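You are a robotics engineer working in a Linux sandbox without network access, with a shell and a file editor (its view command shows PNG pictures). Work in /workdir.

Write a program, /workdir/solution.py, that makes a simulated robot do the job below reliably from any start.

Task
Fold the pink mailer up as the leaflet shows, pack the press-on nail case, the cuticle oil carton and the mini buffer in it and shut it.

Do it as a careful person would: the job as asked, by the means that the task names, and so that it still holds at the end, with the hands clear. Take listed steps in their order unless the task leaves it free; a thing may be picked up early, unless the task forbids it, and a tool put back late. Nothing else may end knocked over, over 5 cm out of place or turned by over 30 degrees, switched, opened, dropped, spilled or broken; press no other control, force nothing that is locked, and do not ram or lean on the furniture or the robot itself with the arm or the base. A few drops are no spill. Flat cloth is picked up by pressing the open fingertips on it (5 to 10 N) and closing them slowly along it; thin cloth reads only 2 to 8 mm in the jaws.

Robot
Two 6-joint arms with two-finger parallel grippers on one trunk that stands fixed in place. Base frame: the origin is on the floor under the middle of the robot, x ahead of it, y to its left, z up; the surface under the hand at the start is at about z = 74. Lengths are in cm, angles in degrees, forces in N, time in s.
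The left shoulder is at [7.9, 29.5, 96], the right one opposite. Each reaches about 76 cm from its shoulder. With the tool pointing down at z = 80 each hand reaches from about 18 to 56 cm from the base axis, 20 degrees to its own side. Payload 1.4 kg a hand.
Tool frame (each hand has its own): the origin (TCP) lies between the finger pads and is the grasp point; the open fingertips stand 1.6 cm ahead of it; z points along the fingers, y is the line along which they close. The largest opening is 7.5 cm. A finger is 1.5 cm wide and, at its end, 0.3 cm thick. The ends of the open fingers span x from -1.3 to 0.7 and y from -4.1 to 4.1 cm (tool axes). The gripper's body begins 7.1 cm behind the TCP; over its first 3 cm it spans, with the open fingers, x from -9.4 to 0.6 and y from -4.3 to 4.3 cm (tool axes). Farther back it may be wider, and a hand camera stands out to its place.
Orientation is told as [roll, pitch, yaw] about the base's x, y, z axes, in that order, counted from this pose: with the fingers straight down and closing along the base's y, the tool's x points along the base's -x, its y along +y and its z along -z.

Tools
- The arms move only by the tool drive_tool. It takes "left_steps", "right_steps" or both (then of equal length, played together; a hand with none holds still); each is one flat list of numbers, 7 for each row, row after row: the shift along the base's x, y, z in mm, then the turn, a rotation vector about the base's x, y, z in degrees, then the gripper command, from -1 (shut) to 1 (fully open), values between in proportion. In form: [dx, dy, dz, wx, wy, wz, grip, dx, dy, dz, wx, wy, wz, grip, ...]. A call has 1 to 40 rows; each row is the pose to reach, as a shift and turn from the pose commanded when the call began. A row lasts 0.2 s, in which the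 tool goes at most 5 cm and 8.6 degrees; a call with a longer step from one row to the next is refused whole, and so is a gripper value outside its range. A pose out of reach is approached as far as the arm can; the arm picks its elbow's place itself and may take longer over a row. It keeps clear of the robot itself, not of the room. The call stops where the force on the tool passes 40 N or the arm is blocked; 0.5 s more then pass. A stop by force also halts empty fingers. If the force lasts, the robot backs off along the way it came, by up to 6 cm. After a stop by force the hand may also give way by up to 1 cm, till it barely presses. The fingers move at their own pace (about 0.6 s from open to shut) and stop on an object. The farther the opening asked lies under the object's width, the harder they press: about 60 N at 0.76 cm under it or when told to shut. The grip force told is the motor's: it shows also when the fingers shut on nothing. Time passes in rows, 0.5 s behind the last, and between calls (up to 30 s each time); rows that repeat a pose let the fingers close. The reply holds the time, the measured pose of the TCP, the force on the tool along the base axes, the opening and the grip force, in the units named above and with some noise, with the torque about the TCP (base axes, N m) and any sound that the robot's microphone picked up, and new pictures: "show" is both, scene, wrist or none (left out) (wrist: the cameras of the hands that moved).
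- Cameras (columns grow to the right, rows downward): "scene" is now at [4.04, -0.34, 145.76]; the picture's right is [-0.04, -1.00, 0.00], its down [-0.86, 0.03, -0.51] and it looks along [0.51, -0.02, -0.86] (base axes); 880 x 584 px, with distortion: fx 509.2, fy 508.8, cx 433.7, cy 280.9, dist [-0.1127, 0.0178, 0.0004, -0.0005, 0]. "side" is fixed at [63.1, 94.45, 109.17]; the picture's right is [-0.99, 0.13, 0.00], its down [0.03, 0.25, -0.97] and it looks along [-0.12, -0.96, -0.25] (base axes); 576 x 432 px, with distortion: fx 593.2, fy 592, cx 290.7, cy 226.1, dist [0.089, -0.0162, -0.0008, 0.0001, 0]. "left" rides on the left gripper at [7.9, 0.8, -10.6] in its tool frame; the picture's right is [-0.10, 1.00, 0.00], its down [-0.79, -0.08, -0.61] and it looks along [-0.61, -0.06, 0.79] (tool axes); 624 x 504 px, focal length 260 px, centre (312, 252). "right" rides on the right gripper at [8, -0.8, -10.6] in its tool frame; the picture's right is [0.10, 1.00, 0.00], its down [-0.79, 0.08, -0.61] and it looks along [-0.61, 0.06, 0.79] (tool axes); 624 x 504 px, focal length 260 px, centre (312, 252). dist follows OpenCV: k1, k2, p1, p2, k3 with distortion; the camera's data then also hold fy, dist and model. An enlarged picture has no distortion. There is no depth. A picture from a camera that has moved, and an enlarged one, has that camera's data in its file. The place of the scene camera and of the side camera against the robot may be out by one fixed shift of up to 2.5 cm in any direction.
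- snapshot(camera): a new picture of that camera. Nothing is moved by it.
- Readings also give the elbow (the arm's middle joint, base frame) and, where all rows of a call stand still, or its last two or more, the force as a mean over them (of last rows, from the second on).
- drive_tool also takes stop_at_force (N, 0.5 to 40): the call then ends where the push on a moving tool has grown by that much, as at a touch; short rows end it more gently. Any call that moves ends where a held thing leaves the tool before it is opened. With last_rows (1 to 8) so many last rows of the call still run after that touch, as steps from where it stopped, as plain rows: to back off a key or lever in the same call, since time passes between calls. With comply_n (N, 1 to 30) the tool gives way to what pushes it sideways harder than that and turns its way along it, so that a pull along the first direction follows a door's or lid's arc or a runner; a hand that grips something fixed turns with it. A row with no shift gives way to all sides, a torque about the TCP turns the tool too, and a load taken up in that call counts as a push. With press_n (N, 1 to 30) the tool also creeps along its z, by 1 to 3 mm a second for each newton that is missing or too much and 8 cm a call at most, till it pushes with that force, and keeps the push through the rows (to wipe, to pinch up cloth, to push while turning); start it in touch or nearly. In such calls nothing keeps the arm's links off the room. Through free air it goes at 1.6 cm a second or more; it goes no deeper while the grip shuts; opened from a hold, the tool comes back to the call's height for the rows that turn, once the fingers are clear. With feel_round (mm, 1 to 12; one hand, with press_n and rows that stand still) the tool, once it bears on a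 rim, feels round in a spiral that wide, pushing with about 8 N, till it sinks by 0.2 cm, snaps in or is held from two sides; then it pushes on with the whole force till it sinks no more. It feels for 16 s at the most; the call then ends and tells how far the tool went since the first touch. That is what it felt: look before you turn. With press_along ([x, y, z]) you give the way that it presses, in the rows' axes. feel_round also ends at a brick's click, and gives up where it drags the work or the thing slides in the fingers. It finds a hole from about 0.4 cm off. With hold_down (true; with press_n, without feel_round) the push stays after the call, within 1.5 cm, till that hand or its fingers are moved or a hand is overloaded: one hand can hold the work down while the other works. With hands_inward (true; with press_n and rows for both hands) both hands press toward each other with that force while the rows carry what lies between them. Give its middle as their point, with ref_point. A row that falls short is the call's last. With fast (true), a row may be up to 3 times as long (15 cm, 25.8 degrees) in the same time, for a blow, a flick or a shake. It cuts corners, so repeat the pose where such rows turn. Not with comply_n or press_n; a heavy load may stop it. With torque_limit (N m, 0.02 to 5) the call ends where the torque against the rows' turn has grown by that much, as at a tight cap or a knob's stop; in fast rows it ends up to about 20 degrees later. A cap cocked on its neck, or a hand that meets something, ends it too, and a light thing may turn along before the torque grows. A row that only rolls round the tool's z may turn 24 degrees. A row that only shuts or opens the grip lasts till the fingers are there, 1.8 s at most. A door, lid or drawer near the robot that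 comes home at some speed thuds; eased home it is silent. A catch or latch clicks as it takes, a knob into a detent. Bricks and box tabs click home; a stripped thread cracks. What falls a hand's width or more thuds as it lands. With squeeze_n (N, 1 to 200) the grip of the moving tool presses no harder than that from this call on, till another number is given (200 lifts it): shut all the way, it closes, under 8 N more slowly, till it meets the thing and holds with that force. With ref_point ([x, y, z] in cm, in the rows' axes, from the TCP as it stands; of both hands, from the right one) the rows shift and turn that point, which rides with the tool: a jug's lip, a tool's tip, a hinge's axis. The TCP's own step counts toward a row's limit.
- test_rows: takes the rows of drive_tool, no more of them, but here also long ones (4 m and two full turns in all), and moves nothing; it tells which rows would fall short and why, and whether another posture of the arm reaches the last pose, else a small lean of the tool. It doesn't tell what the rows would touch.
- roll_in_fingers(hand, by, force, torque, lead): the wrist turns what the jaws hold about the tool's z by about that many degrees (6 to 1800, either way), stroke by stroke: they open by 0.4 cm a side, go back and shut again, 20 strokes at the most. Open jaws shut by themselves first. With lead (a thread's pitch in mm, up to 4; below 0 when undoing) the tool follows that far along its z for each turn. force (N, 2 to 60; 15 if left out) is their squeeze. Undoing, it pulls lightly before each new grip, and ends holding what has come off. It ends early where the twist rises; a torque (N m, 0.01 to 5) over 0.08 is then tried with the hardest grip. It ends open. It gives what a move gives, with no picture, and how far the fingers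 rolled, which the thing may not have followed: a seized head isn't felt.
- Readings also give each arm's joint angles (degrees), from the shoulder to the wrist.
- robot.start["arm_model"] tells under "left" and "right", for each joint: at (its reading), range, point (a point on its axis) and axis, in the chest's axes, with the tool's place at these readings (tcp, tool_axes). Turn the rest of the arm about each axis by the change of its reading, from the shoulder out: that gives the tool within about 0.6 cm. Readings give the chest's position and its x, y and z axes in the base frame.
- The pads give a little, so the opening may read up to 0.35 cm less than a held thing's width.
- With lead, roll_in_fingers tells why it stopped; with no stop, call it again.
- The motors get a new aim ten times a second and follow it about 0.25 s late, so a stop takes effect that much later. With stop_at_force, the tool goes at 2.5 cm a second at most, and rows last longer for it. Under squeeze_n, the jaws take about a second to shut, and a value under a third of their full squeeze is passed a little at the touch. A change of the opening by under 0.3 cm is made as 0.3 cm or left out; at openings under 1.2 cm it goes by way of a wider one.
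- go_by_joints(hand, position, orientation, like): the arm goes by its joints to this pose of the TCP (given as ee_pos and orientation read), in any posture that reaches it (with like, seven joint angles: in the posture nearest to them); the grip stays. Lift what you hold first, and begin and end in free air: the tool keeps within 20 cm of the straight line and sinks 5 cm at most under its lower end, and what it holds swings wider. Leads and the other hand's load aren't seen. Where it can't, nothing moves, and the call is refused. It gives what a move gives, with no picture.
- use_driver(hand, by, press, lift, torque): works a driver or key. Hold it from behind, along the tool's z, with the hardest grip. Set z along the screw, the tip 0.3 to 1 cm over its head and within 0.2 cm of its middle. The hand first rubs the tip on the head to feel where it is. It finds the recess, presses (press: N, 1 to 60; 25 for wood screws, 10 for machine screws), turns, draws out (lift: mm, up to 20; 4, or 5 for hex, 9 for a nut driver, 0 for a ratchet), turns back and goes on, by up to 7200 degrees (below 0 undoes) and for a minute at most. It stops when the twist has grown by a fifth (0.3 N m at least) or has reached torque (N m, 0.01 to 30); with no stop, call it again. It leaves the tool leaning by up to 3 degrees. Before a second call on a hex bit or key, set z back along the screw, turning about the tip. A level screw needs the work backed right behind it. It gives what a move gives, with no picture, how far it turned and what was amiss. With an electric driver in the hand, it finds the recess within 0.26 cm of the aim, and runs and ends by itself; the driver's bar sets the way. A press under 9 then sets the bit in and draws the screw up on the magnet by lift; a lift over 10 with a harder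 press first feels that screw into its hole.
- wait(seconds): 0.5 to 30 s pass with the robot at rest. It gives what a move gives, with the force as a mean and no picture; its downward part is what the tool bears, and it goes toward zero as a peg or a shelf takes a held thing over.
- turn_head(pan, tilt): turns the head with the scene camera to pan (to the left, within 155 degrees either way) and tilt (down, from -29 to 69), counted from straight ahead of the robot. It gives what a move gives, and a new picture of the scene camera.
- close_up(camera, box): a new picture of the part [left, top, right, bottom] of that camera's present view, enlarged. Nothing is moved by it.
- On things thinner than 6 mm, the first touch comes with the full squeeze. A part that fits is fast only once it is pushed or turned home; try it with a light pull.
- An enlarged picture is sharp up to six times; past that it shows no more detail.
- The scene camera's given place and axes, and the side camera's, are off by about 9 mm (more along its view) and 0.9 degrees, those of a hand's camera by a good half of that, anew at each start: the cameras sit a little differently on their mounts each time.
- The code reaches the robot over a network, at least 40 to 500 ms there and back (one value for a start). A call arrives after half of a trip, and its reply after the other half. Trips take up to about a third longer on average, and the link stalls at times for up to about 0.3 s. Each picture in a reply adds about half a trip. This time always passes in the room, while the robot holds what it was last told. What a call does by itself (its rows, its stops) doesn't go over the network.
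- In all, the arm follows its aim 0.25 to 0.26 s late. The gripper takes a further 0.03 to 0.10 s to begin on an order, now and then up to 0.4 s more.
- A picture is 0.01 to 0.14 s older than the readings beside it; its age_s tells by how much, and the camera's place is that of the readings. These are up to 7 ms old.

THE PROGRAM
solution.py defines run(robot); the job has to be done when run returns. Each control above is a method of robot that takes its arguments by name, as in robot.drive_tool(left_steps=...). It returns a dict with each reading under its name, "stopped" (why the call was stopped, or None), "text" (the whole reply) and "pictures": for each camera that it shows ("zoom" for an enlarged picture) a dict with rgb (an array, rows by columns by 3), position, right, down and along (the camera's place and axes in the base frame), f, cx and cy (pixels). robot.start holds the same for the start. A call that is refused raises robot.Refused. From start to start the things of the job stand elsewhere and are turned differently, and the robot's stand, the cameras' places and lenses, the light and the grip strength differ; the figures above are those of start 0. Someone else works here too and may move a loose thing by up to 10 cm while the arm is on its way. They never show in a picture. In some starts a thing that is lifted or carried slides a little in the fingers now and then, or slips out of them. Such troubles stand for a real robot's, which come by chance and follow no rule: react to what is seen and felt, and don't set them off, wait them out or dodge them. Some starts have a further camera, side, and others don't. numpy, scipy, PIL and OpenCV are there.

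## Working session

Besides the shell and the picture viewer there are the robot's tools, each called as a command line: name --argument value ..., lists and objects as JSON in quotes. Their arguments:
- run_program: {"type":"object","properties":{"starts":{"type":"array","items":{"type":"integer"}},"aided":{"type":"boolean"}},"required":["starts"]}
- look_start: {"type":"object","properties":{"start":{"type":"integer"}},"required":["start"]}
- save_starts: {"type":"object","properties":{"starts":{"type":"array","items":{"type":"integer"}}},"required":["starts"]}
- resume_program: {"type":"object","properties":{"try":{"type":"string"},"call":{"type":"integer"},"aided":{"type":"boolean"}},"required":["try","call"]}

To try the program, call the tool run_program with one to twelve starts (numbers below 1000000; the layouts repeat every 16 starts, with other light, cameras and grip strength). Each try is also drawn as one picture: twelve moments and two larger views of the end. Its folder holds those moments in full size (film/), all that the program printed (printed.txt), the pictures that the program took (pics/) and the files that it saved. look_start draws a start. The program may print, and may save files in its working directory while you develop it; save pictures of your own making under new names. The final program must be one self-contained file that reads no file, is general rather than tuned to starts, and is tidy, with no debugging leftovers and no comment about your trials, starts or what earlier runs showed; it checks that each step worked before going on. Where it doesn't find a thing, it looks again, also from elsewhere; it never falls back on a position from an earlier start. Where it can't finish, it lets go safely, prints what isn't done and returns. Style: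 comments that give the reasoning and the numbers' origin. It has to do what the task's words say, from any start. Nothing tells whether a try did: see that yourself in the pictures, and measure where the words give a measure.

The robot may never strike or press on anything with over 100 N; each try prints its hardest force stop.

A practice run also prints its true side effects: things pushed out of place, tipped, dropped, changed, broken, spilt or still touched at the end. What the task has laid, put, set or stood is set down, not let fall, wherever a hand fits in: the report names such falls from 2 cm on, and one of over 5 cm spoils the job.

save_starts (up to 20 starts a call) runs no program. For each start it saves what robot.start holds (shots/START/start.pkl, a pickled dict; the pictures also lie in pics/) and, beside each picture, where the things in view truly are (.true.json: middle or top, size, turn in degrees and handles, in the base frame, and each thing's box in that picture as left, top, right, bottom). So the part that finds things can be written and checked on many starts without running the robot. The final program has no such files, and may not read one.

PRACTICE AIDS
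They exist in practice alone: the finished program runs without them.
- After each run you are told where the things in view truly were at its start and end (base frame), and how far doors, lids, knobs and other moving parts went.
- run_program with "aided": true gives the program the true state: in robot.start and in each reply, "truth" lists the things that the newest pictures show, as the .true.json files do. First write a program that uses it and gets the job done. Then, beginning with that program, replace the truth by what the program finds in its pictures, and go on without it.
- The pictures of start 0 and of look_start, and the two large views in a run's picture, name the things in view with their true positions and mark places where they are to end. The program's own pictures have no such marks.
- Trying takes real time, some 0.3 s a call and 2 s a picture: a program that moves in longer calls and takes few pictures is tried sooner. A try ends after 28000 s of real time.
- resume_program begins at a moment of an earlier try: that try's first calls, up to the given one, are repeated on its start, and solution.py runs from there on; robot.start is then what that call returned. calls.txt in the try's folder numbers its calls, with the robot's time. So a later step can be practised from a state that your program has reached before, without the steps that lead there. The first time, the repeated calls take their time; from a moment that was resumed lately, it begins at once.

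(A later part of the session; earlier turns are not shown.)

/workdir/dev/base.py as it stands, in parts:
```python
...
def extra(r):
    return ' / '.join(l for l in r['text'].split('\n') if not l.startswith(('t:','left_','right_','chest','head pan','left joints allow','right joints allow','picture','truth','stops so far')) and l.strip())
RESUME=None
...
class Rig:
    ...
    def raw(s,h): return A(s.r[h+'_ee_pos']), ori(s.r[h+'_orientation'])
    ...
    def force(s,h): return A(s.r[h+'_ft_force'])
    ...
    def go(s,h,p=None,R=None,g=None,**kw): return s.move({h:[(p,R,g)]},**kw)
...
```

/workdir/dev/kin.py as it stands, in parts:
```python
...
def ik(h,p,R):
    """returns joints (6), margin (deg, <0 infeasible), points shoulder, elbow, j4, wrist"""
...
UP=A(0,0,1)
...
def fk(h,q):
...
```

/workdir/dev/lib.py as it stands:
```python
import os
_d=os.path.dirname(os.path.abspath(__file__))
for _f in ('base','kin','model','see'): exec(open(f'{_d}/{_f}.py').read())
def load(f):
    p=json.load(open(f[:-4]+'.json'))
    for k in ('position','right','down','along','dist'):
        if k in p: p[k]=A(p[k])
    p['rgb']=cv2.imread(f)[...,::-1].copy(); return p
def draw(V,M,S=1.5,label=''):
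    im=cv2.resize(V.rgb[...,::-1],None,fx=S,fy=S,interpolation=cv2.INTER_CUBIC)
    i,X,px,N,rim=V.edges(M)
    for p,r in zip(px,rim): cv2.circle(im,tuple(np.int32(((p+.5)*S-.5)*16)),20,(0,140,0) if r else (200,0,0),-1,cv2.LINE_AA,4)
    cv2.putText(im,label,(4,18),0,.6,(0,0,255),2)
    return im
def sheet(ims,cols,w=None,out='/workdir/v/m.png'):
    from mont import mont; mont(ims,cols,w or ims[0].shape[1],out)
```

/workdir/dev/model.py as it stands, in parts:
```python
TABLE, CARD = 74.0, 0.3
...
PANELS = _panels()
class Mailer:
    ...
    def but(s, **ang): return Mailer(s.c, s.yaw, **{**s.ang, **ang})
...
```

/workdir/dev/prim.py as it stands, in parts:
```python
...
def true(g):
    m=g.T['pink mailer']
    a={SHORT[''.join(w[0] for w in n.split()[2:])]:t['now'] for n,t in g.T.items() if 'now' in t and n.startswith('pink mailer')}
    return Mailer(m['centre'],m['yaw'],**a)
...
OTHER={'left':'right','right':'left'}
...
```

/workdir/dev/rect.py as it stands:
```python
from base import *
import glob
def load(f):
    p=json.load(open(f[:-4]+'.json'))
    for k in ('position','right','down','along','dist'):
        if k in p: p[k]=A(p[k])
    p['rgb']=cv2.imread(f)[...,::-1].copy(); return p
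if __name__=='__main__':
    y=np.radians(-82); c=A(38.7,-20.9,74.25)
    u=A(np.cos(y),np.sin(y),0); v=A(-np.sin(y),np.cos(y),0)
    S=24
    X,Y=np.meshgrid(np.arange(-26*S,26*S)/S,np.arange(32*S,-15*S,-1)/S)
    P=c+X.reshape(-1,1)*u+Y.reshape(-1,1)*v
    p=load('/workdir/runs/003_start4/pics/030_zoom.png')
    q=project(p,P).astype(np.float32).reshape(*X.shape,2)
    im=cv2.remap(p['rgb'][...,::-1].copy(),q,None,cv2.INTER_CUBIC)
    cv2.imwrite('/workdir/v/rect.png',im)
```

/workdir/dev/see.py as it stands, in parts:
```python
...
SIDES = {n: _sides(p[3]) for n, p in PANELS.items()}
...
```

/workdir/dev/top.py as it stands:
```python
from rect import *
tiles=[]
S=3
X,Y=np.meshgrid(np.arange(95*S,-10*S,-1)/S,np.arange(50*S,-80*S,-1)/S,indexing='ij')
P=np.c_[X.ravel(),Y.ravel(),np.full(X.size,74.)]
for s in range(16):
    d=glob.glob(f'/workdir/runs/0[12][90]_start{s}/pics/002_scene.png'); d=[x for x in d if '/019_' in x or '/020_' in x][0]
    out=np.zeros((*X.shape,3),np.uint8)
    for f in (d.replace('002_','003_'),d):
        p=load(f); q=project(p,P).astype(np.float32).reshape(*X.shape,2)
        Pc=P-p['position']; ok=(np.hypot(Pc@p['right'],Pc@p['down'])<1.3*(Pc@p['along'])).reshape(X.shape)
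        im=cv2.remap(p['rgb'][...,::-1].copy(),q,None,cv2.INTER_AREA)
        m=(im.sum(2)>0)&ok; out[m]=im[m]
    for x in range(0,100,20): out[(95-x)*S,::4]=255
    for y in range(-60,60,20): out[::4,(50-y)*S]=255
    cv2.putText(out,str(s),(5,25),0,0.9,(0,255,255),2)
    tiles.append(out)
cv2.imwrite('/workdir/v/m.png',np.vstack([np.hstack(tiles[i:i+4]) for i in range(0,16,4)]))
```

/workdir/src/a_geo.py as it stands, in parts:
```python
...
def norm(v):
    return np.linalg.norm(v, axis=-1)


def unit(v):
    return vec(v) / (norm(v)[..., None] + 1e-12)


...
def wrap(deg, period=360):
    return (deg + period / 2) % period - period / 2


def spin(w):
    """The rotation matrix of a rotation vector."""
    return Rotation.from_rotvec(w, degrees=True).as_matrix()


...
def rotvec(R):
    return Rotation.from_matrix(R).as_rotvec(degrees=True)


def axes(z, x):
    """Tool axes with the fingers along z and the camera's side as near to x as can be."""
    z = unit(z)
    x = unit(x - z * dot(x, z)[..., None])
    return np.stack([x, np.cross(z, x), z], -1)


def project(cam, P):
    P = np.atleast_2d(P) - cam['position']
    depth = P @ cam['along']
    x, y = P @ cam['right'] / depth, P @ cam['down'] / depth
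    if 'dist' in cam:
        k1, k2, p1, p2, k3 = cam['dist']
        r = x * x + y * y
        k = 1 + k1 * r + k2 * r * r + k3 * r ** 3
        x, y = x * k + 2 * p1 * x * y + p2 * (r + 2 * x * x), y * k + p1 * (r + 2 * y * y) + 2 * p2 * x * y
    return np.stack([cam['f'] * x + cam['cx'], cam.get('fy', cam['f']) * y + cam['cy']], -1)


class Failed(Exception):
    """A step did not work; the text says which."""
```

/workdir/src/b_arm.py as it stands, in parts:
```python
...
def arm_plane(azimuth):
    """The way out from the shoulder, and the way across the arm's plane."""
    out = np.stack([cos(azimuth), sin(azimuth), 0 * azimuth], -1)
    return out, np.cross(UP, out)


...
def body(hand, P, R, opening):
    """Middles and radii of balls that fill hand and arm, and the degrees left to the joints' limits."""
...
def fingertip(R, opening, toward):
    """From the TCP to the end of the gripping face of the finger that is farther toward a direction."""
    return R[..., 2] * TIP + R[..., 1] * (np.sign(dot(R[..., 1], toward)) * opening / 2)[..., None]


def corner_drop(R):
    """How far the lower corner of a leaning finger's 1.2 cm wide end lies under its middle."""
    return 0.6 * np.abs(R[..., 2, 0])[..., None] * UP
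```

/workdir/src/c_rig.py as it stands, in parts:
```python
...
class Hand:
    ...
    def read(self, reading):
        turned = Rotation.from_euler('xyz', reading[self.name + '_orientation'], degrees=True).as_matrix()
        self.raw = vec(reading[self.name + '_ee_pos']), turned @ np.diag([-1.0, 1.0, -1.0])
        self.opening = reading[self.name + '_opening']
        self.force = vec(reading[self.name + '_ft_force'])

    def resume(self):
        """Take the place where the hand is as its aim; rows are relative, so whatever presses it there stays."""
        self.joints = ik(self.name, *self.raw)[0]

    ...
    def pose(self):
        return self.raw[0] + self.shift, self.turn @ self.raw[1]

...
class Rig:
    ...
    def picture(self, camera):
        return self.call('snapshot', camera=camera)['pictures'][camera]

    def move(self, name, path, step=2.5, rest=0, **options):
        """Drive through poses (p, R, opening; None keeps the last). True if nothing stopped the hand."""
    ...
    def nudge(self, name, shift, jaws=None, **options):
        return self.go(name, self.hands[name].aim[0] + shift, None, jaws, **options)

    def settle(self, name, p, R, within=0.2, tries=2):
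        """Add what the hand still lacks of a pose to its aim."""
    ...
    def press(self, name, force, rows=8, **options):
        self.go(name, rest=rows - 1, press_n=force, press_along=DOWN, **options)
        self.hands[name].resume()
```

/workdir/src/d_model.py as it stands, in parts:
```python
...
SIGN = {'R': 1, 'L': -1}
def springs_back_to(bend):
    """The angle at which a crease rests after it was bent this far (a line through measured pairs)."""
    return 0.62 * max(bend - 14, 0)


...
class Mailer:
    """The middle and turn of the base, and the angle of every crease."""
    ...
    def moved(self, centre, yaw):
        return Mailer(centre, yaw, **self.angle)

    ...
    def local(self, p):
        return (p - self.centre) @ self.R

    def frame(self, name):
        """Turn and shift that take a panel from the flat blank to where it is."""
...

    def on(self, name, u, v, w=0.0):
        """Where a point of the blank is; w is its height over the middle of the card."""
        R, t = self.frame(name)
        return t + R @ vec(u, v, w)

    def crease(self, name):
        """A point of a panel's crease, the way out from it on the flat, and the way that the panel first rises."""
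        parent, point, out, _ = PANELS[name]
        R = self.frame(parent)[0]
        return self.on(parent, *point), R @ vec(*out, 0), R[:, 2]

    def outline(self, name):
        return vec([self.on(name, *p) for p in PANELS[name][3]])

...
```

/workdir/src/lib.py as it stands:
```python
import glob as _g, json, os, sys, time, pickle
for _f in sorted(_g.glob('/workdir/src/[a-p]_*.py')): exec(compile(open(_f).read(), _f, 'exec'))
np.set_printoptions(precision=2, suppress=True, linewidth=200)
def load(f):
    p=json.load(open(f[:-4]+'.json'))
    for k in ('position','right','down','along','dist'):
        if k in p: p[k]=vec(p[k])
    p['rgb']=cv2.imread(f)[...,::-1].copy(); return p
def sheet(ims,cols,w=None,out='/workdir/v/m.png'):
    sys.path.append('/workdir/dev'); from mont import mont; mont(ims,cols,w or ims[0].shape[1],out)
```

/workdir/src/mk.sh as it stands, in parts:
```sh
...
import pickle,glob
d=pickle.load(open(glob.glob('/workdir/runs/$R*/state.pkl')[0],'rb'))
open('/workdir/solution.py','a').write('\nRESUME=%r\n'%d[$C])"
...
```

View /workdir/start0/pics/000_scene.png

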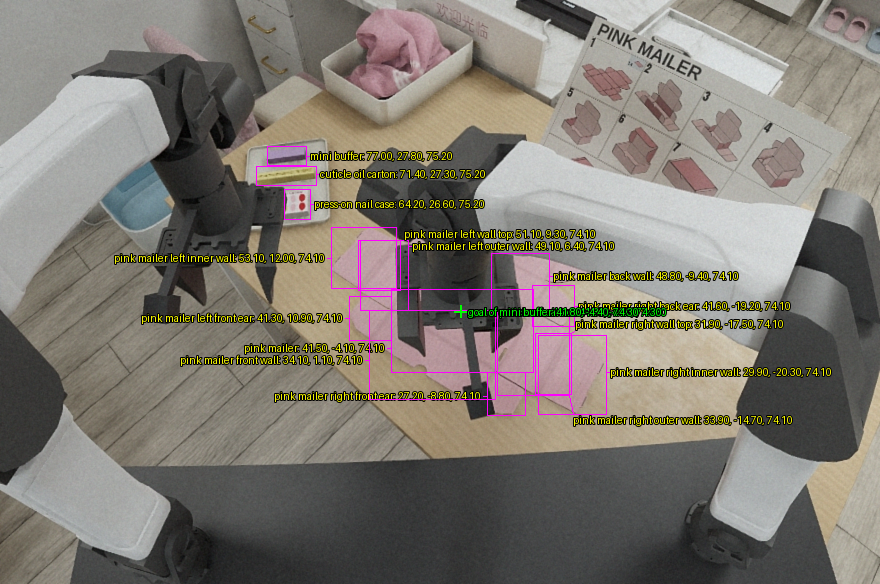

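```bash
cd /workdir/src
cat > e_see.py <<'EOF'
# ---------------------------------------------------------------- seeing the mailer

def edge_samples(pitch=0.7):
    """Points along the blank's cut edges and creases: panel's number, place, direction, and 1 on a crease."""
    rows = []
    for k, (name, (parent, crease, out, outline)) in enumerate(PANELS.items()):
        for a, b in zip(vec(outline), np.roll(outline, -1, 0)):
            def along(point, way):
                return abs((a - point) @ way) + abs((b - point) @ way) < 0.02
            if not any(child[0] == name and along(*child[1:3]) for child in PANELS.values()):
                n = max(1, round(norm(b - a) / pitch))
                rows += [(k, *(a + (b - a) * (i + .5) / n), *unit(b - a), bool(parent) and along(crease, out)) for i in range(n)]
    return vec(rows)


def carried_by(name):
    return {name}.union(*[carried_by(child) for child, panel in PANELS.items() if panel[0] == name])


SAMPLES = edge_samples()
MOVES_WITH = {name: np.isin(SAMPLES[:, 0], [list(PANELS).index(n) for n in carried_by(name)]) for name in PANELS}


def card_depth(mailer, eye, X):
    """Where the rays from the eye through X first meet card, as a share of the way to X (inf: nowhere)."""
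    first = np.full(len(X), np.inf)
    for name, (N, offset) in SIDES.items():
        R, t = mailer.frame(name)
        start, rays = (eye - t) @ R, (X - eye) @ R
        k = (np.sign(start[2]) * CARD / 2 - start[2]) / (rays[:, 2] + 1e-9)
        hit = (k > 0) & ((start[:2] + k[:, None] * rays[:, :2]) @ N > offset).all(1)
        first = np.where(hit, np.minimum(first, k), first)
    return first


def colours(rgb, blur=0.9):
    """Pinkness, yellowness and lightness. As logarithms they change by a mere constant with light and colour cast."""
    r, g, b = np.moveaxis(np.log(cv2.GaussianBlur(rgb.astype(np.float32), (0, 0), blur) + 12), -1, 0)
    return r + b - 2 * g, r - b, (r + g + b) / 3


class View:
    """A picture made ready for fitting. turn (about the pivot) and shift put its camera's place right."""

    def __init__(self, picture, pivot=None, balls=()):
        self.given, self.rgb = picture, picture['rgb']
        self.pivot = picture['position'] if pivot is None else pivot
        self.turn, self.shift = np.eye(3), np.zeros(3)
        self.pink, _, self.light = colours(self.rgb)
        self.blind = np.zeros_like(self.pink)
        ring = np.outer(cos(np.arange(0, 360, 30)), picture['right']) + np.outer(sin(np.arange(0, 360, 30)), picture['down'])
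        for X, r in balls:
            ray = X - picture['position']
            if ray @ picture['along'] > max(0.45 * norm(ray), r):
                cv2.fillConvexPoly(self.blind, np.int32(project(picture, X + 1.15 * r * ring)), 1)

    @property
    def camera(self):
        return {**self.given, 'position': self.pivot + self.turn @ (self.given['position'] - self.pivot) + self.shift,
                **{k: self.turn @ self.given[k] for k in ('right', 'down', 'along')}}

    def edges(self, mailer):
        """The model's edges in sight: sample, place, pixel, normal in the picture (off the card), and if on the outline."""
        cam = self.camera
        eye, (X, T) = cam['position'], np.zeros((2, len(SAMPLES), 3))
        for k, name in enumerate(PANELS):
            (R, t), i = mailer.frame(name), SAMPLES[:, 0] == k
            X[i] = t + SAMPLES[i, 1:3] @ R[:, :2].T + R[:, 2] * np.sign((eye - t) @ R[:, 2]) * CARD / 2
            T[i] = SAMPLES[i, 3:5] @ R[:, :2].T
        px = project(cam, X)
        i = np.flatnonzero((unit(X - eye) @ cam['along'] > 0.45) & (px > 4).all(1) & (px + 5 < self.pink.shape[::-1]).all(1))
        X, T, px = X[i], T[i], px[i]
        side = unit(np.cross(X - eye, T))
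        here, one, other = card_depth(mailer, eye, np.r_[X, X + side * .45, X - side * .45]).reshape(3, -1)
        seen = (here > 1 - 0.35 / norm(X - eye)) & np.isfinite(np.minimum(one, other))
        side *= np.where(np.isfinite(other), 1, -1)[:, None]
        N = unit((project(cam, X + T * .1) - px)[:, ::-1] * (-1, 1))
        N *= np.sign(dot(project(cam, X + side * .1) - px, N))[:, None]
        return i[seen], X[seen], px[seen], N[seen], np.isinf(np.maximum(one, other))[seen]

    def evidence(self, px, N, rim, reach, step, half):
        """How much like the expected edge the picture looks (0 to 1) at each offset along the normals; nan where hidden."""
        k = max(2, round(half / step))
        offsets = np.arange(-reach - k, reach + k + 1) * step

        def profile(image, slides=(-.7, 0, .7), border=cv2.BORDER_REPLICATE):
            lines = [px[:, None] + N[:, None] * offsets[:, None] + N[:, None, ::-1] * (-s * k * step, s * k * step) for s in slides]
            return np.mean([cv2.remap(image, np.float32(m), None, cv2.INTER_LINEAR, borderMode=border, borderValue=1) for m in lines], 0)

        def change(values, by):
            return values[:, k - by:len(offsets) - k - by] - values[:, k + by:len(offsets) - k + by]
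        pink, light = profile(self.pink), profile(self.light)
        # The outline is where the pink ends; an edge in front of other card is a step or a dark line in the lightness.
        furrow = (light[:, :-2 * k] + light[:, 2 * k:]) / 2 - light[:, k:-k]
        line = np.maximum(np.abs(change(light, 1)) / .16, furrow / .08) * (np.abs(change(pink, k)) < .25)
        strength = np.maximum(np.where(rim[:, None], change(pink, k // 2) / .09, line), 0) ** 2
        likeness = strength / (1 + strength) * np.where(rim, 1, .6)[:, None]
        return np.where(profile(self.blind, (0,), cv2.BORDER_CONSTANT)[:, k:-k] < .01, likeness, np.nan)


def best_offsets(J, likeness, prior, wide, rng):
    """The changes z (in units of their spread) that bring the edges, which move by J z, onto what looks like them."""
    n, rows, z = likeness.shape[1] // 2, np.arange(len(J)), np.zeros(J.shape[1])
    cover = np.eye(len(z))
    for blur in (6, 5, 4, 3, 2.5, 2) if wide else ():
        soft = cv2.GaussianBlur(cv2.dilate(np.float32(likeness), np.ones((1, int(blur) * 2 - 1))), (31, 1), blur / 1.5)
        soft, Z = np.pad(soft, ((0, 0), (1, 1)), constant_values=.1), rng.multivariate_normal(z, cover, 1500)
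        score = soft[rows, np.clip(np.rint(Z @ J.T) + n + 1, 0, 2 * n + 2).astype(int)].sum(1) - 1.5 * dot(Z + prior, Z + prior)
        best = Z[np.argsort(-score)[:60]]
        z, cover = best.mean(0), np.cov(best.T) * 1.3 + 1e-4 * np.eye(len(z))
    offsets = np.arange(-n, n + 1)
    for width in np.geomspace(min(6, n / 2.5), 1.5, 8):
        near = np.exp(-.5 * ((offsets - (J @ z)[:, None]) / width) ** 2)
        pull = near * likeness ** 2
        aim = pull @ offsets / (pull.sum(1) + 1e-9)
        weight = pull.sum(1) / (pull.sum(1) + 0.05 * near.sum(1) + 1e-9) / (4 * max(width, 2) ** 2)
        H = J.T @ (J * weight[:, None]) + np.eye(len(z))
        z = np.linalg.solve(H, J.T @ (weight * aim) - prior)
    return z, np.sqrt(np.diag(np.linalg.inv(H)))


def fit(view, mailer, turn=0, shift=0, place=0, yaw=0, reach=2.5, **creases):
    """Fit the camera, the base and the creases to a picture; the arguments tell how unsure each is.

    Gives the mailer, the share of its outline that was found, and how unsure the creases still are.
    """
    spread = vec([turn] * 3 + [shift] * 3 + [place] * 2 + [yaw] + list(creases.values())) + 1e-3
    total, rng = 0 * spread, np.random.default_rng(0)
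    for search in (reach, 1.0, 0.4):
        i, X, px, N, rim = view.edges(mailer)
        if len(i) < 12:
            return mailer, 0.0, creases
        cam = view.camera
        scale = cam['f'] / np.median((X - cam['position']) @ cam['along'])
        step = max(0.6, 0.06 * scale)
        n = int(search * scale / step) + 2
        likeness = view.evidence(px, N, rim, n, step, 0.25 * scale)
        G = np.stack([dot(project(cam, X + e * .05) - px, N) / .05 for e in np.eye(3)], 1) / step

        def about(point):
            return np.radians(np.cross(X - point, G))
        J = [-about(view.pivot + view.shift), -G, G[:, :2], about(mailer.centre)[:, 2:]]
        for name in creases:
            point, out, up = mailer.crease(name)
            J.append((about(point) @ np.cross(out, up) * MOVES_WITH[name][i])[:, None])
        J = np.hstack(J) * spread
        z, left = best_offsets(J, np.nan_to_num(likeness, nan=.1), total / spread, search > 1.5, rng)
        d = z * spread
        total += d
        view.turn, view.shift = spin(d[:3]) @ view.turn, view.shift + d[3:6]
        mailer = mailer.moved(mailer.centre[:2] + d[6:8], mailer.yaw + d[8])
        mailer = mailer.but(**{name: mailer.angle[name] + a for name, a in zip(creases, d[9:])})
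    found = likeness[np.arange(len(i)), np.clip(np.rint(J @ z) + n, 0, 2 * n).astype(int)][rim]
    return mailer, (found > .4).sum() / max(np.isfinite(found).sum(), 12), dict(zip(creases, (left * spread)[9:]))


def mount_error(picture, p, R, opening):
    """The shift of a hand's camera (tool axes) that puts the open fingertips where it shows them; None if unclear."""
    tips, found = p + vec([(0.6, s * (opening / 2 + .15), TIP) for s in (-1, 1)]) @ R.T, []
    red = cv2.GaussianBlur(picture['rgb'][..., 0].astype(np.float32), (0, 0), 0.7)
    for x, y in np.int32(project(picture, tips)):
        window = red[y - 30:y + 45, x - 30:x + 30]
        ground, finger = np.median(window[:8]), np.percentile(window, 5)
        dark = cv2.morphologyEx(np.uint8(window < .55 * finger + .45 * ground), cv2.MORPH_OPEN, np.ones((3, 3)))
        n, labels = cv2.connectedComponents(dark)
        rows, columns = np.nonzero(labels == 1 + np.argmax(np.bincount(labels[-1], minlength=n + 1)[1:]))
        if ground < 1.7 * finger + 10 or len(rows) < 100 or rows.min() < 3 or (rows <= rows.min() + 3).sum() > 45:
            return None
        found.append((x - 30 + columns[rows <= rows.min() + 2].mean(), y - 30.5 + rows.min()))
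    best = least_squares(lambda d: (project({**picture, 'position': picture['position'] + R @ d}, tips) - found).ravel(), np.zeros(3))
    return best.x if np.abs(best.fun).max() < 2.5 and norm(best.x) < 2 else None


EOF
cat ../dev/kin.py | sed -n 30,54p; cat ../dev/mont.py
```

```text
    L+=[(x,y,-7.6,1.4) for x in (-0.7,-4.4,-8.5) for y in (-3,0,3)]
    L+=[(-4.4,0,z,3) for z in (-10,-12.5,-15,-17.5)]+[(8.5,0.8*(1 if h=='left' else -1),-12.0,1.6),(5,0,-12.4,.6),(2,0,-12.4,.6)]
    L=A(L); P=p+L[:,:3]@R.T
    d=unit(W-J4); n=unit(np.cross(J4-S,E-S)); out=np.cross(n,d); out=out*np.sign(np.cross(UP,W-S)@np.cross(d,out)+1e-9)*-1
    X=[(*(W+out*5.5),3.2),(*(J4+out*4),3.2),(*J4,4)]+[(*(J4+(E-J4)*t),4) for t in (.25,.5,.75,1)]
    return np.r_[np.c_[P,L[:,3]],A(X)]

def fk(h,q):
    sg=1 if h=='right' else -1
    az,q2,q3,q4,q5,q6=np.radians(q)*A(sg,1,1,1,1,sg)
    er=A(np.cos(az),np.sin(az),0); et=A(-er[1],er[0],0)
    def d(a): return er*np.cos(a)-UP*np.sin(a)
    ph3=q2+q3-np.pi/2; ph=ph3+q4; lat=sg*(np.pi/2-q5)
    W=A(6,-30*sg,96)+2*er+26.4*d(q2-np.pi/2)+24.5*d(ph3)+6*d(ph3-np.pi/2)+7.39*d(ph)
    z=d(ph)*np.cos(lat)+et*np.sin(lat); x0=-d(ph-np.pi/2)
    R=frame(z,rot(z,np.degrees(q6))@x0)
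    return W+16.63*R[:,2]+4.39*R[:,0],R
def plate_gap(S):
    q=np.maximum(A(-50,-50,79.5)-S[:,:3],S[:,:3]-A(16.1,50,85.4))
    return (np.linalg.norm(np.maximum(0,q),axis=1)+np.minimum(0,q.max(1))-S[:,3]).min()
def clear(h,p,R,op,M,skip=(),first=4):
    """joint margin, table gap, plate gap, nearest panel (finger ends left out)"""
    S=hand_spheres(h,p,R,op)[first:]; m=ik(h,p,R)[1]
    g={n:(M.gap(n,S[:,:3])-S[:,3]).min() for n in PANELS if n not in skip}; n=min(g,key=g.get)
    return m,(S[:,2]-S[:,3]).min()-TABLE,plate_gap(S),g[n],n
import sys,cv2,numpy as np
def mont(files,cols,w,out='/workdir/v/m.png',gain=1.0):
    ims=[]
    for f in files:
        im=cv2.imread(f) if isinstance(f,str) else f
        im=cv2.resize(im,(w,int(im.shape[0]*w/im.shape[1])),interpolation=cv2.INTER_AREA)
        im=cv2.convertScaleAbs(im,alpha=gain)
        if isinstance(f,str): cv2.putText(im,f.split('/')[-1][:-4],(4,16),0,.5,(0,0,255),1)
        ims.append(im)
    h=max(i.shape[0] for i in ims)
    ims=[np.pad(i,((0,h-i.shape[0]),(0,0),(0,0))) for i in ims]
    while len(ims)%cols: ims.append(np.zeros_like(ims[0]))
    cv2.imwrite(out,np.vstack([np.hstack(ims[r:r+cols]) for r in range(0,len(ims),cols)]))
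if __name__=='__main__': mont(sys.argv[3:],int(sys.argv[1]),int(sys.argv[2]))
```

```bash
cd /workdir/src
python3 - <<'EOF'
s=open('d_model.py').read()
s=s.replace('''    def on(self, name, u, v, w=0.0):
        """Where a point of the blank is; w is its height over the middle of the card."""
        R, t = self.frame(name)
        return t + R @ vec(u, v, w)
''','''    def on(self, name, uv, over=0.0):
        """Where points of the blank are, so far over the middle of the card."""
        R, t = self.frame(name)
        return t + vec(uv) @ R[:, :2].T + over * R[:, 2]

    def across(self, name):
        """The way from a panel's crease to its free edge, and the way that it faces."""
        R = self.frame(name)[0]
        return R @ vec(*PANELS[name][2], 0), R[:, 2]
''')
s=s.replace("return self.on(parent, *point), R","return self.on(parent, point), R")
s=s.replace("return vec([self.on(name, *p) for p in PANELS[name][3]])","return self.on(name, PANELS[name][3])")
open('d_model.py','w').write(s)
EOF
cat > f_plan.py <<'EOF'
# ---------------------------------------------------------------- planning

ROOMY = 2.5                                      # more clearance than this is no better
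CHEST = vec(-50, -50, 79.5), vec(16.1, 50, 85.4)  # the plate under the arms, which the robot guards
PARKED = {name: (vec(14, -58 * s, 103), axes(-UP, vec(-1, s, 0))) for name, s in MIRROR.items()}
# A hand is steered by its fingertips, so they need less margin than the wrist, and may touch what they work on.
NEAR_TIP = np.r_[np.clip(1.3 + 0.2 * BALLS[:, 2], 0, 1.3), np.zeros(9)]
AT_WORK = np.r_[np.where(BALLS[:, 2] > -2.5, 3.5, NEAR_TIP[:len(BALLS)]), np.zeros(9)]


def ball_gaps(X, r, Y, s):
    """The least gap between each set of balls X[i] and the balls Y."""
    squares = dot(X, X)[..., None] + dot(Y, Y) - 2 * X @ Y.T
    return (np.sqrt(np.maximum(squares, 0)) - s - r[:, None]).min((-1, -2))


class Space:
    """Where an arm may be: inside its limits, and clear of robot, table, mailer and whatever else stands there."""

    def __init__(self):
        self.things = []

    def room(self, hand, P, R, jaws, mailer, touching=(), other=None):
        """The clearance of poses in cm; 8 degrees to a joint's limit count as one."""
        X, r, margin = body(hand, P, R, jaws)
        off = np.maximum(CHEST[0] - X, X - CHEST[1])
        gap = np.minimum(norm(np.maximum(off, 0)) + np.minimum(off.max(-1), 0),
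                         X[..., 2] - TABLE + (AT_WORK if 'table' in touching else NEAR_TIP))
        for thing in self.things:
            gap = np.minimum(gap, thing.gap(X))
        for name in PANELS:
            # Panels that lie flat are part of the table.
            if mailer.outline(name)[:, 2].max() > TABLE + 0.5:
                gap = np.minimum(gap, mailer.gap(name, X) + (AT_WORK if name in touching else NEAR_TIP))
        room = np.minimum((gap - r).min(-1), np.where(margin > 0, 0.5 + margin / 8, margin - 1))
        return room if other is None else np.minimum(room, ball_gaps(X, r, *other) - 1)

    def rate(self, hand, steps, touching):
        """The least clearance along the steps (P, R, opening, mailer) for each of the candidates that they hold."""
        room = np.minimum(np.min([ik(hand, P, R)[1] for P, R, _, _ in steps], 0) - 1, ROOMY)
        for P, R, jaws, mailer in steps:
            i = np.flatnonzero(room > -0.5)
            room[i] = np.minimum(room[i], self.room(hand, P[i], R[i], jaws, mailer, touching))
        return room

    def route(self, hand, start, goal, jaws, mailer, other, touching=()):
        """Poses that lead from one pose to another through free air, and their least clearance."""
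        def lifted(pose, rise, back):
            p, R = pose
            return [(p + rise * k * (UP * (1 - back) - R[:, 2] * back), R) for k in (.25, .5, .75, 1)]
        lifts = [(0, 0), (4, 0), (4, 1), (9, 0), (9, 1)]
        vias = list(product((0, 6, 13, 22), (0, 0.35, 0.75)))
        parked, best = ik(hand, *PARKED[hand])[0], None
        for first, last, (rise, inward) in sorted(product(lifts, lifts, vias), key=lambda c: c[0][0] + c[1][0] + c[2][0] + 25 * c[2][1]):
            up, down = lifted(start, *first), lifted(goal, *last)[::-1]
            a, b = ik(hand, *up[-1])[0], ik(hand, *down[0])[0]
            p, R = fk(hand, (a + b) / 2 * (1 - inward) + parked * inward)
            via, k = ik(hand, p + rise * UP, R)[0], np.linspace(0, 1, 2 + int(np.abs(b - a).max() / 7 + rise / 2 + 10 * inward))[:, None]
            poses = up + list(zip(*fk(hand, a + (b - a) * k + 4 * k * (1 - k) * (via - (a + b) / 2)))) + down + [goal]
            P, R = map(np.array, zip(*poses))
            room = self.room(hand, P, R, jaws, mailer, touching, other)
            # The ends are as close to things as the work needs; from there the clearance has to grow.
            wanted = np.min([np.full(len(P), 2.0)] + [room[i] + 0.3 * norm(P - P[i]) for i in (0, -1)], 0)
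            lack = (wanted - room).max() + max(0.0, -room.min())
            if best is None or lack < best[0] - 0.1:
                best = lack, poses, room.min()
            if best[0] < 0.25:
                break
        return best[1:]


def turns(out, leans, tilts, twists):
    """Tool axes in the mailer's frame, and a cost: leaning toward out and along the crease, closing along out."""
    out = vec(*out, 0)
    lean, tilt, twist = vec(list(product(leans, tilts, twists))).T
    along = np.cross(UP, out)
    R = spin(np.outer(lean, along)) @ spin(np.outer(tilt, out)) @ spin(np.outer(twist, UP)) @ axes(-UP, along)
    return R, np.abs(lean - leans[0]) / 80 + np.abs(tilt) / 80 + np.abs(wrap(twist, 180)) / 200


def leaning(leans, headings=8, rolls=12):
    """Tool axes that lean by these angles in every direction and are rolled every way, and their leans."""
    lean, heading, roll = vec([c for c in product(leans, np.arange(headings) * 360 / headings, np.arange(rolls) * 360 / rolls)
                               if c[0] or not c[1]]).T
    return spin(arm_plane(heading)[0] * lean[:, None]) @ spin(np.outer(roll, UP)) @ axes(-UP, vec(1, 0, 0)), lean


class Way:
    """A piece of work and the ways to do it. steps(mailer, turn, spot) gives its poses, for one choice or for many."""

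    def __init__(self, steps, turned, spots, touching, cost=0.0):
        self.steps, self.touching = steps, touching
        self.turn, self.cost = np.repeat(turned[0], len(spots), 0), np.repeat(turned[1], len(spots)) + cost
        self.spot = np.tile(vec(spots), (len(turned[0]), 1))


class Plan:
    """One way, the hand that takes it, and the other hand's hold."""

    def __init__(self, way, i, hand, hold, room, score):
        self.way, self.i, self.hand, self.hold, self.room, self.score = way, i, hand, hold, room, score

    def steps(self, mailer):
        return list(self.way.steps(mailer, self.way.turn[self.i], self.way.spot[self.i]))


def choose(space, mailer, ways, holds, held=None):
    """The best pair of a way to work and a hold for the other hand. held is a hold that a hand has already."""
    best = None
    for way, hand in product(ways, HANDS):
        steps = list(way.steps(mailer, way.turn, way.spot))
        room = space.rate(hand, steps, way.touching)
        order = [i for i in np.argsort(way.cost - room)[:25] if room[i] > -0.5]
        if not order or (best and room[order[0]] - way.cost[order[0]] <= best.score):
            continue
        if not holds:
            best = Plan(way, order[0], hand, None, room[order[0]], room[order[0]] - way.cost[order[0]])
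            continue
        other, states, options = OTHER[hand], [step[3] for step in (steps[0], steps[len(steps) // 2], steps[-1])], []
        for hold in holds:
            last = list(hold.steps(mailer, hold.turn, hold.spot))[-1]
            rooms = space.rate(other, [(*last[:3], state) for state in states], hold.touching)
            costs = hold.cost - 0.8 * (np.arange(len(rooms)) == held.i if held and held.way is hold and held.hand == other else 0)
            options += [(rooms[j], costs[j], hold, j, last[0][j], last[1][j], last[2]) for j in np.argsort(costs - rooms)[:400] if rooms[j] > -0.5]
        if not options:
            continue
        rooms, costs, kinds, numbers, P, R, jaws = map(np.array, zip(*options))
        Y, s, _ = body(other, P, R, jaws)
        for i in order:
            bound = np.minimum(rooms, room[i]) - costs - way.cost[i]
            j = np.flatnonzero(bound > (best.score + 0.05 if best else -9))
            if len(j):
                X = np.concatenate([body(hand, p[i], Q[i], opening)[0][::2] for p, Q, opening, _ in steps[::2] + steps[-1:]])
                gaps = np.minimum(ball_gaps(np.float32(Y[j]), s, np.float32(X), np.resize(s[::2], len(X))) - 1.2, np.minimum(rooms[j], room[i]))
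                k = np.argmax(gaps - costs[j])
                score = gaps[k] - costs[j[k]] - way.cost[i]
                if not best or score > best.score:
                    best = Plan(way, i, hand, Plan(kinds[j[k]], numbers[j[k]], other, None, gaps[k], 0), gaps[k], score)
    return best


EOF
cat > g_ways.py <<'EOF'
# ---------------------------------------------------------------- ways to handle card

FLIP_JAWS = 4.5
ALL_ROUND = range(0, 360, 30)
# Places on the free edges for a finger, clear of the thumb notch and of the tabs.
EDGE = {'front': [(u, -12.2) for u in (-7, -4, 4, 7)],
        **{'inner' + side: [(s * 22.85, 0)] for side, s in SIGN.items()},
        **{'wing' + side: [(s * 14, 19)] for side, s in SIGN.items()}}


def press_on(name, spots):
    """Shut fingertips stand on a panel that lies on the table. A leaning hand bends under the push."""
    def steps(mailer, turn, spot):
        R = mailer.R @ turn
        p = mailer.on(name, spot, CARD / 2) - R[..., 2] * TIP + corner_drop(R)
        yield p + 4 * UP, R, 0, mailer
        yield p, R, 0, mailer
    R, lean = leaning((0, 11, 22, 32))
    return Way(steps, (R, (lean / 32) ** 2), spots, ('table',))


def flip_up(name):
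    """The outer finger's pad, leaning by 15 degrees like a ramp, slides against a flat edge and carries it up."""
    def steps(mailer, turn, spot):
        R, out = mailer.R @ turn, mailer.crease(name)[1]
        p = mailer.on(name, spot) * (1, 1, 0) + TABLE * UP + out - fingertip(R, FLIP_JAWS, out) + corner_drop(R)
        yield p + 4 * UP, R, FLIP_JAWS, mailer
        yield p, R, FLIP_JAWS, mailer
        yield p - 4 * out + 5 * UP, R, FLIP_JAWS, mailer.but(**{name: 60})
    return Way(steps, turns(PANELS[name][2], (15,), (0, -12, 12, -24, 24, -34, 34), (0, 180)), EDGE[name], ('table', name))


def bearing(mailer, name, spot, R, jaws=0, depth=1.6):
    """Where the TCP is when a finger bears on a panel's outer face, so far in from its free edge.

    While the panel is flatter than the finger, it is the edge that lies on the finger.
    """
    edge, out = mailer.on(name, spot, -CARD / 2), mailer.crease(name)[1]
    along, face = mailer.across(name)
    finger = -R[..., 2]
    tip = edge - depth * np.where(dot(finger, face)[..., None] > 0, finger, along)
    tip[..., 2] = np.maximum(tip[..., 2], TABLE + 0.4 + corner_drop(R)[..., 2])
    return tip - fingertip(R, jaws, out)


def sweep_over(name, bend):
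    """Shut fingertips go under a raised panel and push it round its level crease."""
    def steps(mailer, turn, spot):
        R, out = mailer.R @ turn, mailer.crease(name)[1]
        p = bearing(mailer, name, spot, R) + 1.5 * out
        yield p + 4 * UP, R, 0, mailer
        yield p, R, 0, mailer
        for angle in np.linspace(mailer.angle[name], bend, 8):
            state = mailer.but(**{name: angle})
            yield bearing(state, name, spot, R), R, 0, state
    return Way(steps, turns(PANELS[name][2], (30, 15, 42), (0, -18, 18, -36, 36), (0, 180, 30, -30, 150, 210)), EDGE[name], ('table', name))


def pinch(mailer, name, turn, spot):
    """The pose of a hand whose fingertips reach to a spot of a panel; turn is given in the panel's frame."""
    R = mailer.frame(name)[0] @ turn
    return mailer.on(name, spot) - TIP * R[..., 2], R


def in_plane(name, slants):
    """Tool axes, in a panel's frame, that come over its free edge and close on its faces, and their cost."""
    out = vec(*PANELS[name][2], 0)
    slant, side = vec(list(product(slants, (1, -1)))).T
    return spin(np.outer(slant, UP)) @ axes(-out + 0 * side[:, None], np.outer(side, np.cross(UP, out))), np.abs(slant) / 100


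def z_fold(bend, wing, share):
    """The right wing, pinched, carries the lid's crease round the back wall's arc while the lid stays rather flat."""
    def state(mailer, back):
        return mailer.but(back=back, lid=(share - 1) * back, wingR=wing)

    def steps(mailer, turn, spot):
        p, R = pinch(mailer, 'wingR', turn, spot)
        yield p - 5 * R[..., 2], R, 3.5, mailer
        yield p, R, 3.5, mailer
        for back in np.linspace(mailer.angle['back'], bend, 9):
            yield *pinch(state(mailer, back), 'wingR', turn, spot), 0, state(mailer, back)
    return Way(steps, in_plane('wingR', (0, -15, 15, -30, 30, -45, 45)), [(10.6, 18.5)], ('wingR',), abs(wing - 85) / 60 + abs(share - 0.2))


ON_BASE = press_on('base', list(product((-7, -3.5, 0, 3.5, 7), (-3, 0, 3))))


EOF
cat > h_job.py <<'EOF'
# ---------------------------------------------------------------- working with two hands

class Bench:
    """Both hands at the mailer: looking, getting about, and holding it down."""

    def __init__(self, robot):
        self.rig, self.space = Rig(robot), Space()
        self.hands = self.rig.hands
        self.mailer, self.held = None, None

    def balls(self, name, pad=0.0):
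        hand = self.hands[name]
        X, r, _ = body(name, *hand.pose, hand.opening)
        return X, r + pad

    def hand_view(self, name):
        hand, picture = self.hands[name], self.rig.picture(name)
        p, R = hand.raw
        if hand.opening > 6 and len(hand.mounts) < 7:
            hand.mounts += [d for d in [mount_error(picture, p, R, hand.opening)] if d is not None]
        place = picture['position'] + R @ np.median(hand.mounts or [np.zeros(3)], 0)
        picture = {**picture, 'position': hand.pose[0] + hand.turn @ (place - p),
                   **{k: hand.turn @ picture[k] for k in ('right', 'down', 'along')}}
        own = list(zip(*self.balls(name, 0.45)))[:len(BALLS) - 4]
        return View(picture, hand.pose[0], own + list(zip(*self.balls(OTHER[name], 1.3))))

    def look(self, name, **creases):
        """Put a hand's pose right by what its camera shows of the mailer, and measure creases."""
        hand, view = self.hands[name], self.hand_view(name)
        self.mailer, found, _ = fit(view, self.mailer, turn=2.5, shift=0.6, **creases)
        hand.shift, hand.turn = hand.shift + view.shift, view.turn @ hand.turn
        return found

    def travel(self, name, p, R, jaws, touching=()):
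        hand = self.hands[name]
        for _ in range(2):
            poses, room = self.space.route(name, hand.aim, (p, R), max(jaws, hand.opening), self.mailer, self.balls(OTHER[name]), touching)
            if room > -0.3 and self.rig.move(name, [(*pose, jaws) for pose in poses], step=3.5):
                return
            if not self.held or self.held.hand == name:
                self.park(OTHER[name])
        raise Failed(f'the {name} hand found no free way')

    def park(self, name):
        if norm(self.hands[name].aim[0] - PARKED[name][0]) > 5:
            poses, _ = self.space.route(name, self.hands[name].aim, PARKED[name], WIDE, self.mailer, self.balls(OTHER[name]))
            self.rig.move(name, [(*pose, None) for pose in poses] + [(None, None, WIDE)], step=3.5)

    def hold(self, plan, force=30):
        name = plan.hand
        above, (p, R, _, _) = plan.steps(self.mailer)
        self.travel(name, *above[:2], WIDE if len(self.hands[name].mounts) < 3 else 0)
        self.look(name)
        self.rig.go(name, p + UP, R, 0, rest=2)
        self.rig.press(name, force, rows=14)
        self.rig.press(name, force, rows=10, hold_down=True)
        self.held = plan

    def let_go(self):
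        if self.held:
            name, self.held = self.held.hand, None
            self.rig.press(name, 2, rows=14)
            self.lift_off(name)

    def lift_off(self, name, by=3.0):
        """After pressing, the command lies an unknown way under the hand: go up until the hand has followed."""
        hand = self.hands[name]
        z = hand.pose[0][2]
        for _ in range(4):
            self.rig.nudge(name, UP * (z + by + 0.5 - hand.pose[0][2]))
            hand.resume()
            if hand.pose[0][2] > z + by - 1:
                break

    def prepare(self, ways, holds):
        """Choose how to do a piece of work, hold the mailer for it, and bring the working hand over its start."""
        plan = choose(self.space, self.mailer, ways, holds, self.held)
        if not plan or plan.room < 0:
            raise Failed('the hands have no room')
        old, new = self.held, plan.hold
        if not (old and new and (old.way, old.i, old.hand) == (new.way, new.i, new.hand)):
            self.let_go()
            self.park(plan.hand)
            if new:
                self.hold(new)
        p, R, jaws, _ = plan.steps(self.mailer)[0]
        self.travel(plan.hand, p, R, WIDE if len(self.hands[plan.hand].mounts) < 3 else jaws)
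        return plan


EOF
cat > i_fold.py <<'EOF'
class Folder(Bench):
    """Bending the creases."""

    def bent(self, **bends):
        self.mailer = self.mailer.but(**{name: np.sign(a) * springs_back_to(abs(a)) for name, a in bends.items()})

    def flip(self, name, holds):
        plan = self.prepare([flip_up(name)], holds)
        rig, side, hand = self.rig, plan.hand, self.hands[plan.hand]
        self.look(side)
        p, R, jaws, _ = plan.steps(self.mailer)[1]
        rig.go(side, p + 1.3 * UP, R, jaws)
        self.look(side)
        rig.settle(side, p + 0.8 * UP, R, tries=1)
        rig.press(side, 4)
        # Commanded 4 cm past the edge, the soft arm bears on it with about 11 N, which friction needs to lift it.
        out = self.mailer.crease(name)[1]
        rig.nudge(side, -5 * out, step=0.5, rest=2, press_n=4, press_along=DOWN)
        z = hand.pose[0][2]
        for rise in (1.2, .6, .6, .6, .6, .6):
            rig.nudge(side, rise * UP, step=0.6)
            if hand.pose[0][2] > z + 0.25:
                break
        # The edge creeps off a slow finger, so the lift is one quick stroke.
        p = hand.aim[0]
        rig.move(side, [(p + 4 * k * UP - 1.2 * k * k * out, None, None) for k in (1 / 3, 2 / 3, 1)])
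        self.note('up')
        rig.move(side, [(p + 4 * UP + 4 * out, None, None), (p + 7 * UP + 4 * out, None, None)])
        hand.resume()
        self.bent(**{name: 50})
        self.look(side, **{name: 15})

    def sweep(self, way, name, holds):
        plan = self.prepare([way], holds)
        rig, side = self.rig, plan.hand
        self.look(side, **{name: 8})
        steps = plan.steps(self.mailer)
        rig.move(side, [step[:3] for step in steps])
        self.note('swept', side)
        rig.settle(side, *steps[-1][:2])
        self.note('settled', side)
        self.bent(**{name: steps[-1][3].angle[name]})
        # Back the way it came, until the panel has stopped following.
        back = [step for step in steps[:1:-1] if step[3].angle[name] > self.mailer.angle[name] - 35]
        rig.move(side, [step[:3] for step in back] + [(back[-1][0] - 5 * back[-1][1][:, 2], None, None)])
        self.look(side, **{name: 12})

    def back_wall(self, bend):
        plan = self.prepare([z_fold(bend, wing, share) for wing in (85, 65) for share in (0.3, 0.1)], [ON_BASE])
        rig, side, hand = self.rig, plan.hand, self.hands[plan.hand]
        self.look(side, wingR=8)
        steps = plan.steps(self.mailer)
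        rig.go(side, *steps[0][:3])
        rig.go(side, *steps[1][:3])
        rig.settle(side, *steps[1][:2])
        rig.go(side, jaws=0)
        self.note('pinched', side)
        rig.move(side, [step[:3] for step in steps[2:]], step=1.5)
        self.note('carried', side)
        rig.settle(side, *steps[-1][:2])
        self.note('settled', side)
        self.bent(back=bend, lid=steps[-1][3].angle['lid'])
        p, R = pinch(self.mailer, 'wingR', plan.way.turn[plan.i], plan.way.spot[plan.i])
        rig.move(side, [step[:3] for step in steps[:-4:-1]] + [(p, R, 0)], step=1.5)
        rig.go(side, jaws=3.5)
        rig.go(side, p - 6 * R[:, 2])
        self.look(side, back=8, lid=12, wingR=10)


EOF
cat > z_debug.py <<'EOF'
import pickle, time
np.set_printoptions(precision=1, suppress=True, linewidth=200)
RESUME=None
SHORT={'fw':'front','bw':'back','lfe':'fearL','rfe':'fearR','lbe':'bearL','rbe':'bearR','low':'outerL','row':'outerR','lwt':'topL','rwt':'topR','liw':'innerL','riw':'innerR','l':'lid','llw':'wingL','rlw':'wingR','tf':'tuck'}
class Spy:
    def __init__(s,robot):
        s._r=robot; s.n=0; s.T={}; s.start=robot.start; s.Refused=robot.Refused; s.take(robot.start)
    def take(s,r):
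        for t in r.get('truth',[]): s.T[t['name']]=t
    def __getattr__(s,k):
        f=getattr(s._r,k)
        def call(**kw):
            s.n+=1; r=f(**kw); s.take(r)
            ex=' / '.join(l for l in r['text'].split('\n') if not l.startswith(('t:','left_','right_','chest','head pan','left joints allow','right joints allow','picture','truth','stops so far')) and l.strip())
            if ex and k!='snapshot' and not ('press_n' in kw and len(ex)<0): print('   >>',s.n,ex[:230])
            return r
        return call
def holds_table():
    return {k:v for k,v in globals().items() if isinstance(v,Way)}
class Debug:
    TRUTH=True; PICS=True
    def __init__(s,robot):
        st=pickle.loads(RESUME) if RESUME else None
        if st: robot.start.update({k:v for k,v in st['reply'].items() if k not in robot.start})
        s.spy=Spy(robot); super().__init__(s.spy); s.log={}; s.old={}; s.t0=time.time()
        if st:
            s.spy.n=st['n']; s.spy.T={**st['T'],**s.spy.T}
            for h in HANDS: s.hands[h].__dict__.update(st['hands'][h])
            s.mailer=Mailer(*st['mailer'][:2],**st['mailer'][2]); s.old=dict(s.mailer.angle)
            if st['held']: s.held=Plan(holds_table()[st['held'][0]],*st['held'][1:],None,1,0)
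            for k,v in st.get('more',{}).items(): setattr(s,k,v)
            s.space.things=[globals()[c].__new__(globals()[c]) for c,d in st.get('things',[])]
            for t,(c,d) in zip(s.space.things,st.get('things',[])): t.__dict__.update(d)
    def true(s):
        T=s.spy.T; m=T['pink mailer']
        return Mailer(m['centre'],m['yaw'],**{SHORT[''.join(w[0] for w in n.split()[2:])]:t['now'] for n,t in T.items() if 'now' in t and n.startswith('pink mailer')})
    def mark(s,tag=''):
        M=s.mailer; names={id(v):k for k,v in holds_table().items()}
        s.log[s.spy.n]=pickle.dumps(dict(n=s.spy.n,T=s.spy.T,hands={h:dict(s.hands[h].__dict__) for h in HANDS},mailer=(M.centre,M.yaw,M.angle),
            held=s.held and (names.get(id(s.held.way)),s.held.i,s.held.hand),things=[(type(t).__name__,t.__dict__) for t in s.space.things],
            more={k:v for k,v in s.__dict__.items() if isinstance(v,(int,float,str,np.ndarray)) and k!='t0'},
            reply={h+k:v for h in HANDS for k,v in (('_ee_pos',s.hands[h].raw[0]),('_orientation',(0,0,0)),('_opening',0),('_ft_force',(0,0,0)))}))
        pickle.dump(s.log,open('state.pkl','wb')); print(f'== MARK {s.spy.n} {tag} ({time.time()-s.t0:.0f}s)')
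    def changes(s):
        M=s.true(); d={k:round(v) for k,v in M.angle.items() if abs(v-s.old.get(k,0))>1.5}; s.old.update(d); t=s.spy.T['pink mailer']['tilt']
        return f"{M.centre[:2]}{M.yaw:.0f}{f' TILT {t}' if t else ''} "+' '.join(f'{k}={v}' for k,v in d.items())
    def note(s,tag,*hs):
        if s.PICS: s.rig.picture('scene')
        M=s.true()
        print(' ',s.spy.n,tag,s.changes(),*[f"{h[0]}{M.local(s.hands[h].pose[0]+TIP*s.hands[h].pose[1][:,2])} o{s.hands[h].opening} F{(s.hands[h].force@M.R).round()}" for h in hs])
    def draw(s,view,M):
        im=view.rgb[...,::-1].copy(); im[view.blind>0]//=2
        i,X,px,N,rim=view.edges(M)
        for p,r in zip(px,rim): cv2.circle(im,tuple(np.int32(p*16)),16,(0,140,0) if r else (200,0,0),-1,cv2.LINE_AA,4)
        cv2.imwrite(f'fit{s.spy.n:03d}.jpg',im)
    def look(s,name,**creases):
        if not s.TRUTH: return super().look(name,**creases)
        hand,view=s.hands[name],s.hand_view(name); s.mailer=s.true()
        M,found,left=fit(view,s.mailer,turn=2.5,shift=.6,**creases); s.draw(view,M)
        hand.shift,hand.turn=hand.shift+view.shift,view.turn@hand.turn
        print(f'  {s.spy.n} look {name[0]} q{found:.2f} fix{hand.shift}{rotvec(hand.turn).round()}',*[f'{k}~{M.angle[k]:.0f}' for k in creases],s.changes())
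        return found
    def prepare(s,ways,holds):
        plan=super().prepare(ways,holds); M=s.mailer
        def say(pl):
            R=M.R.T@pl.steps(M)[-1][1]; return f'{pl.hand} spot{pl.way.spot[pl.i]} z{R[:,2]} x{R[:,0]}'
        print(f'  {s.spy.n} PLAN room {plan.room:.1f}',say(plan),'| hold',plan.hold and say(plan.hold)); return plan
EOF
cat > x1.py <<'EOF'
class Job(Debug,Folder): pass
def run(robot):
    j=Job(robot)
    for h in HANDS: j.rig.go(h,*PARKED[h],WIDE,step=4)
    j.rig.picture('scene'); j.mailer=j.true(); j.mark('parked')
    j.flip('wingR',[ON_BASE]); j.mark('flip')
    j.sweep(sweep_over('wingR',125),'wingR',[ON_BASE]); j.mark('wing')
    j.back_wall(160); j.mark('back')
    j.flip('front',[ON_BASE]); j.mark('flip')
    j.sweep(sweep_over('front',160),'front',[ON_BASE]); j.mark('front')
EOF
cat > t.py <<'EOF'
from lib import *
S=Space()
for c,yaw in [((38.7,-20.9),-82),((30.6,-13.9),-106),((37.9,-7.5),-111),((38,-13),-120),((39,-27.4),-127),((34.6,-12.1),-148),((35.7,-16.5),-160),((44.9,-24.7),-71)]:
    M=Mailer(c,yaw); out=[]; t=time.time()
    for M1,ways in [(M,[flip_up('wingR')]),(M.but(wingR=28),[sweep_over('wingR',125)]),(M.but(wingR=68),[z_fold(160,w,s) for w in (85,65) for s in (.3,.1)]),
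        (M.but(wingR=68,back=90,lid=-62),[flip_up('front')]),(M.but(wingR=68,back=90,lid=-62,front=25),[sweep_over('front',160)])]:
        p=choose(S,M1,ways,[ON_BASE]); out.append(f'{p.hand[0]} {p.room:.1f}/{p.score:.1f}' if p else '-')
    print(c,yaw,out,round(time.time()-t,1))
EOF
python3 t.py
```

```text
(38.7, -20.9) -82 ['r 2.5/2.1', 'r 2.5/1.9', 'r 1.5/1.2', 'l 2.5/2.2', 'r 1.2/0.9'] 1.5
(30.6, -13.9) -106 ['r 2.5/2.5', 'r 2.5/2.5', 'r 1.6/1.5', 'r -1.7/-1.8', 'l 0.5/-0.3'] 1.5
(37.9, -7.5) -111 ['r 2.5/2.5', 'r 2.5/2.5', 'r 1.6/1.5', 'l 2.5/2.2', 'l 1.3/1.0'] 2.4
(38, -13) -120 ['r 2.5/2.5', 'r 2.5/2.5', 'r 1.6/1.5', 'l 2.5/2.2', 'l 2.1/1.6'] 1.8
(39, -27.4) -127 ['r 2.5/2.0', 'r 2.5/2.0', 'r 1.6/1.1', 'l 2.5/2.2', 'l 2.1/1.6'] 1.2
(34.6, -12.1) -148 ['r 2.5/2.5', 'r 2.5/2.5', 'r 1.6/1.5', 'l 2.5/2.4', 'l 2.0/1.7'] 2.2
(35.7, -16.5) -160 ['r 2.5/2.5', 'r 2.5/2.3', 'r 1.6/1.4', 'l 2.5/2.4', 'l 1.6/1.4'] 1.8
(44.9, -24.7) -71 ['-', 'r 0.9/-0.4', 'r 1.5/0.5', 'l 2.5/2.1', 'l 1.6/0.9'] 1.1
```

```bash
cd /workdir/dev; python3 top.py
```

```text
(no output)
```

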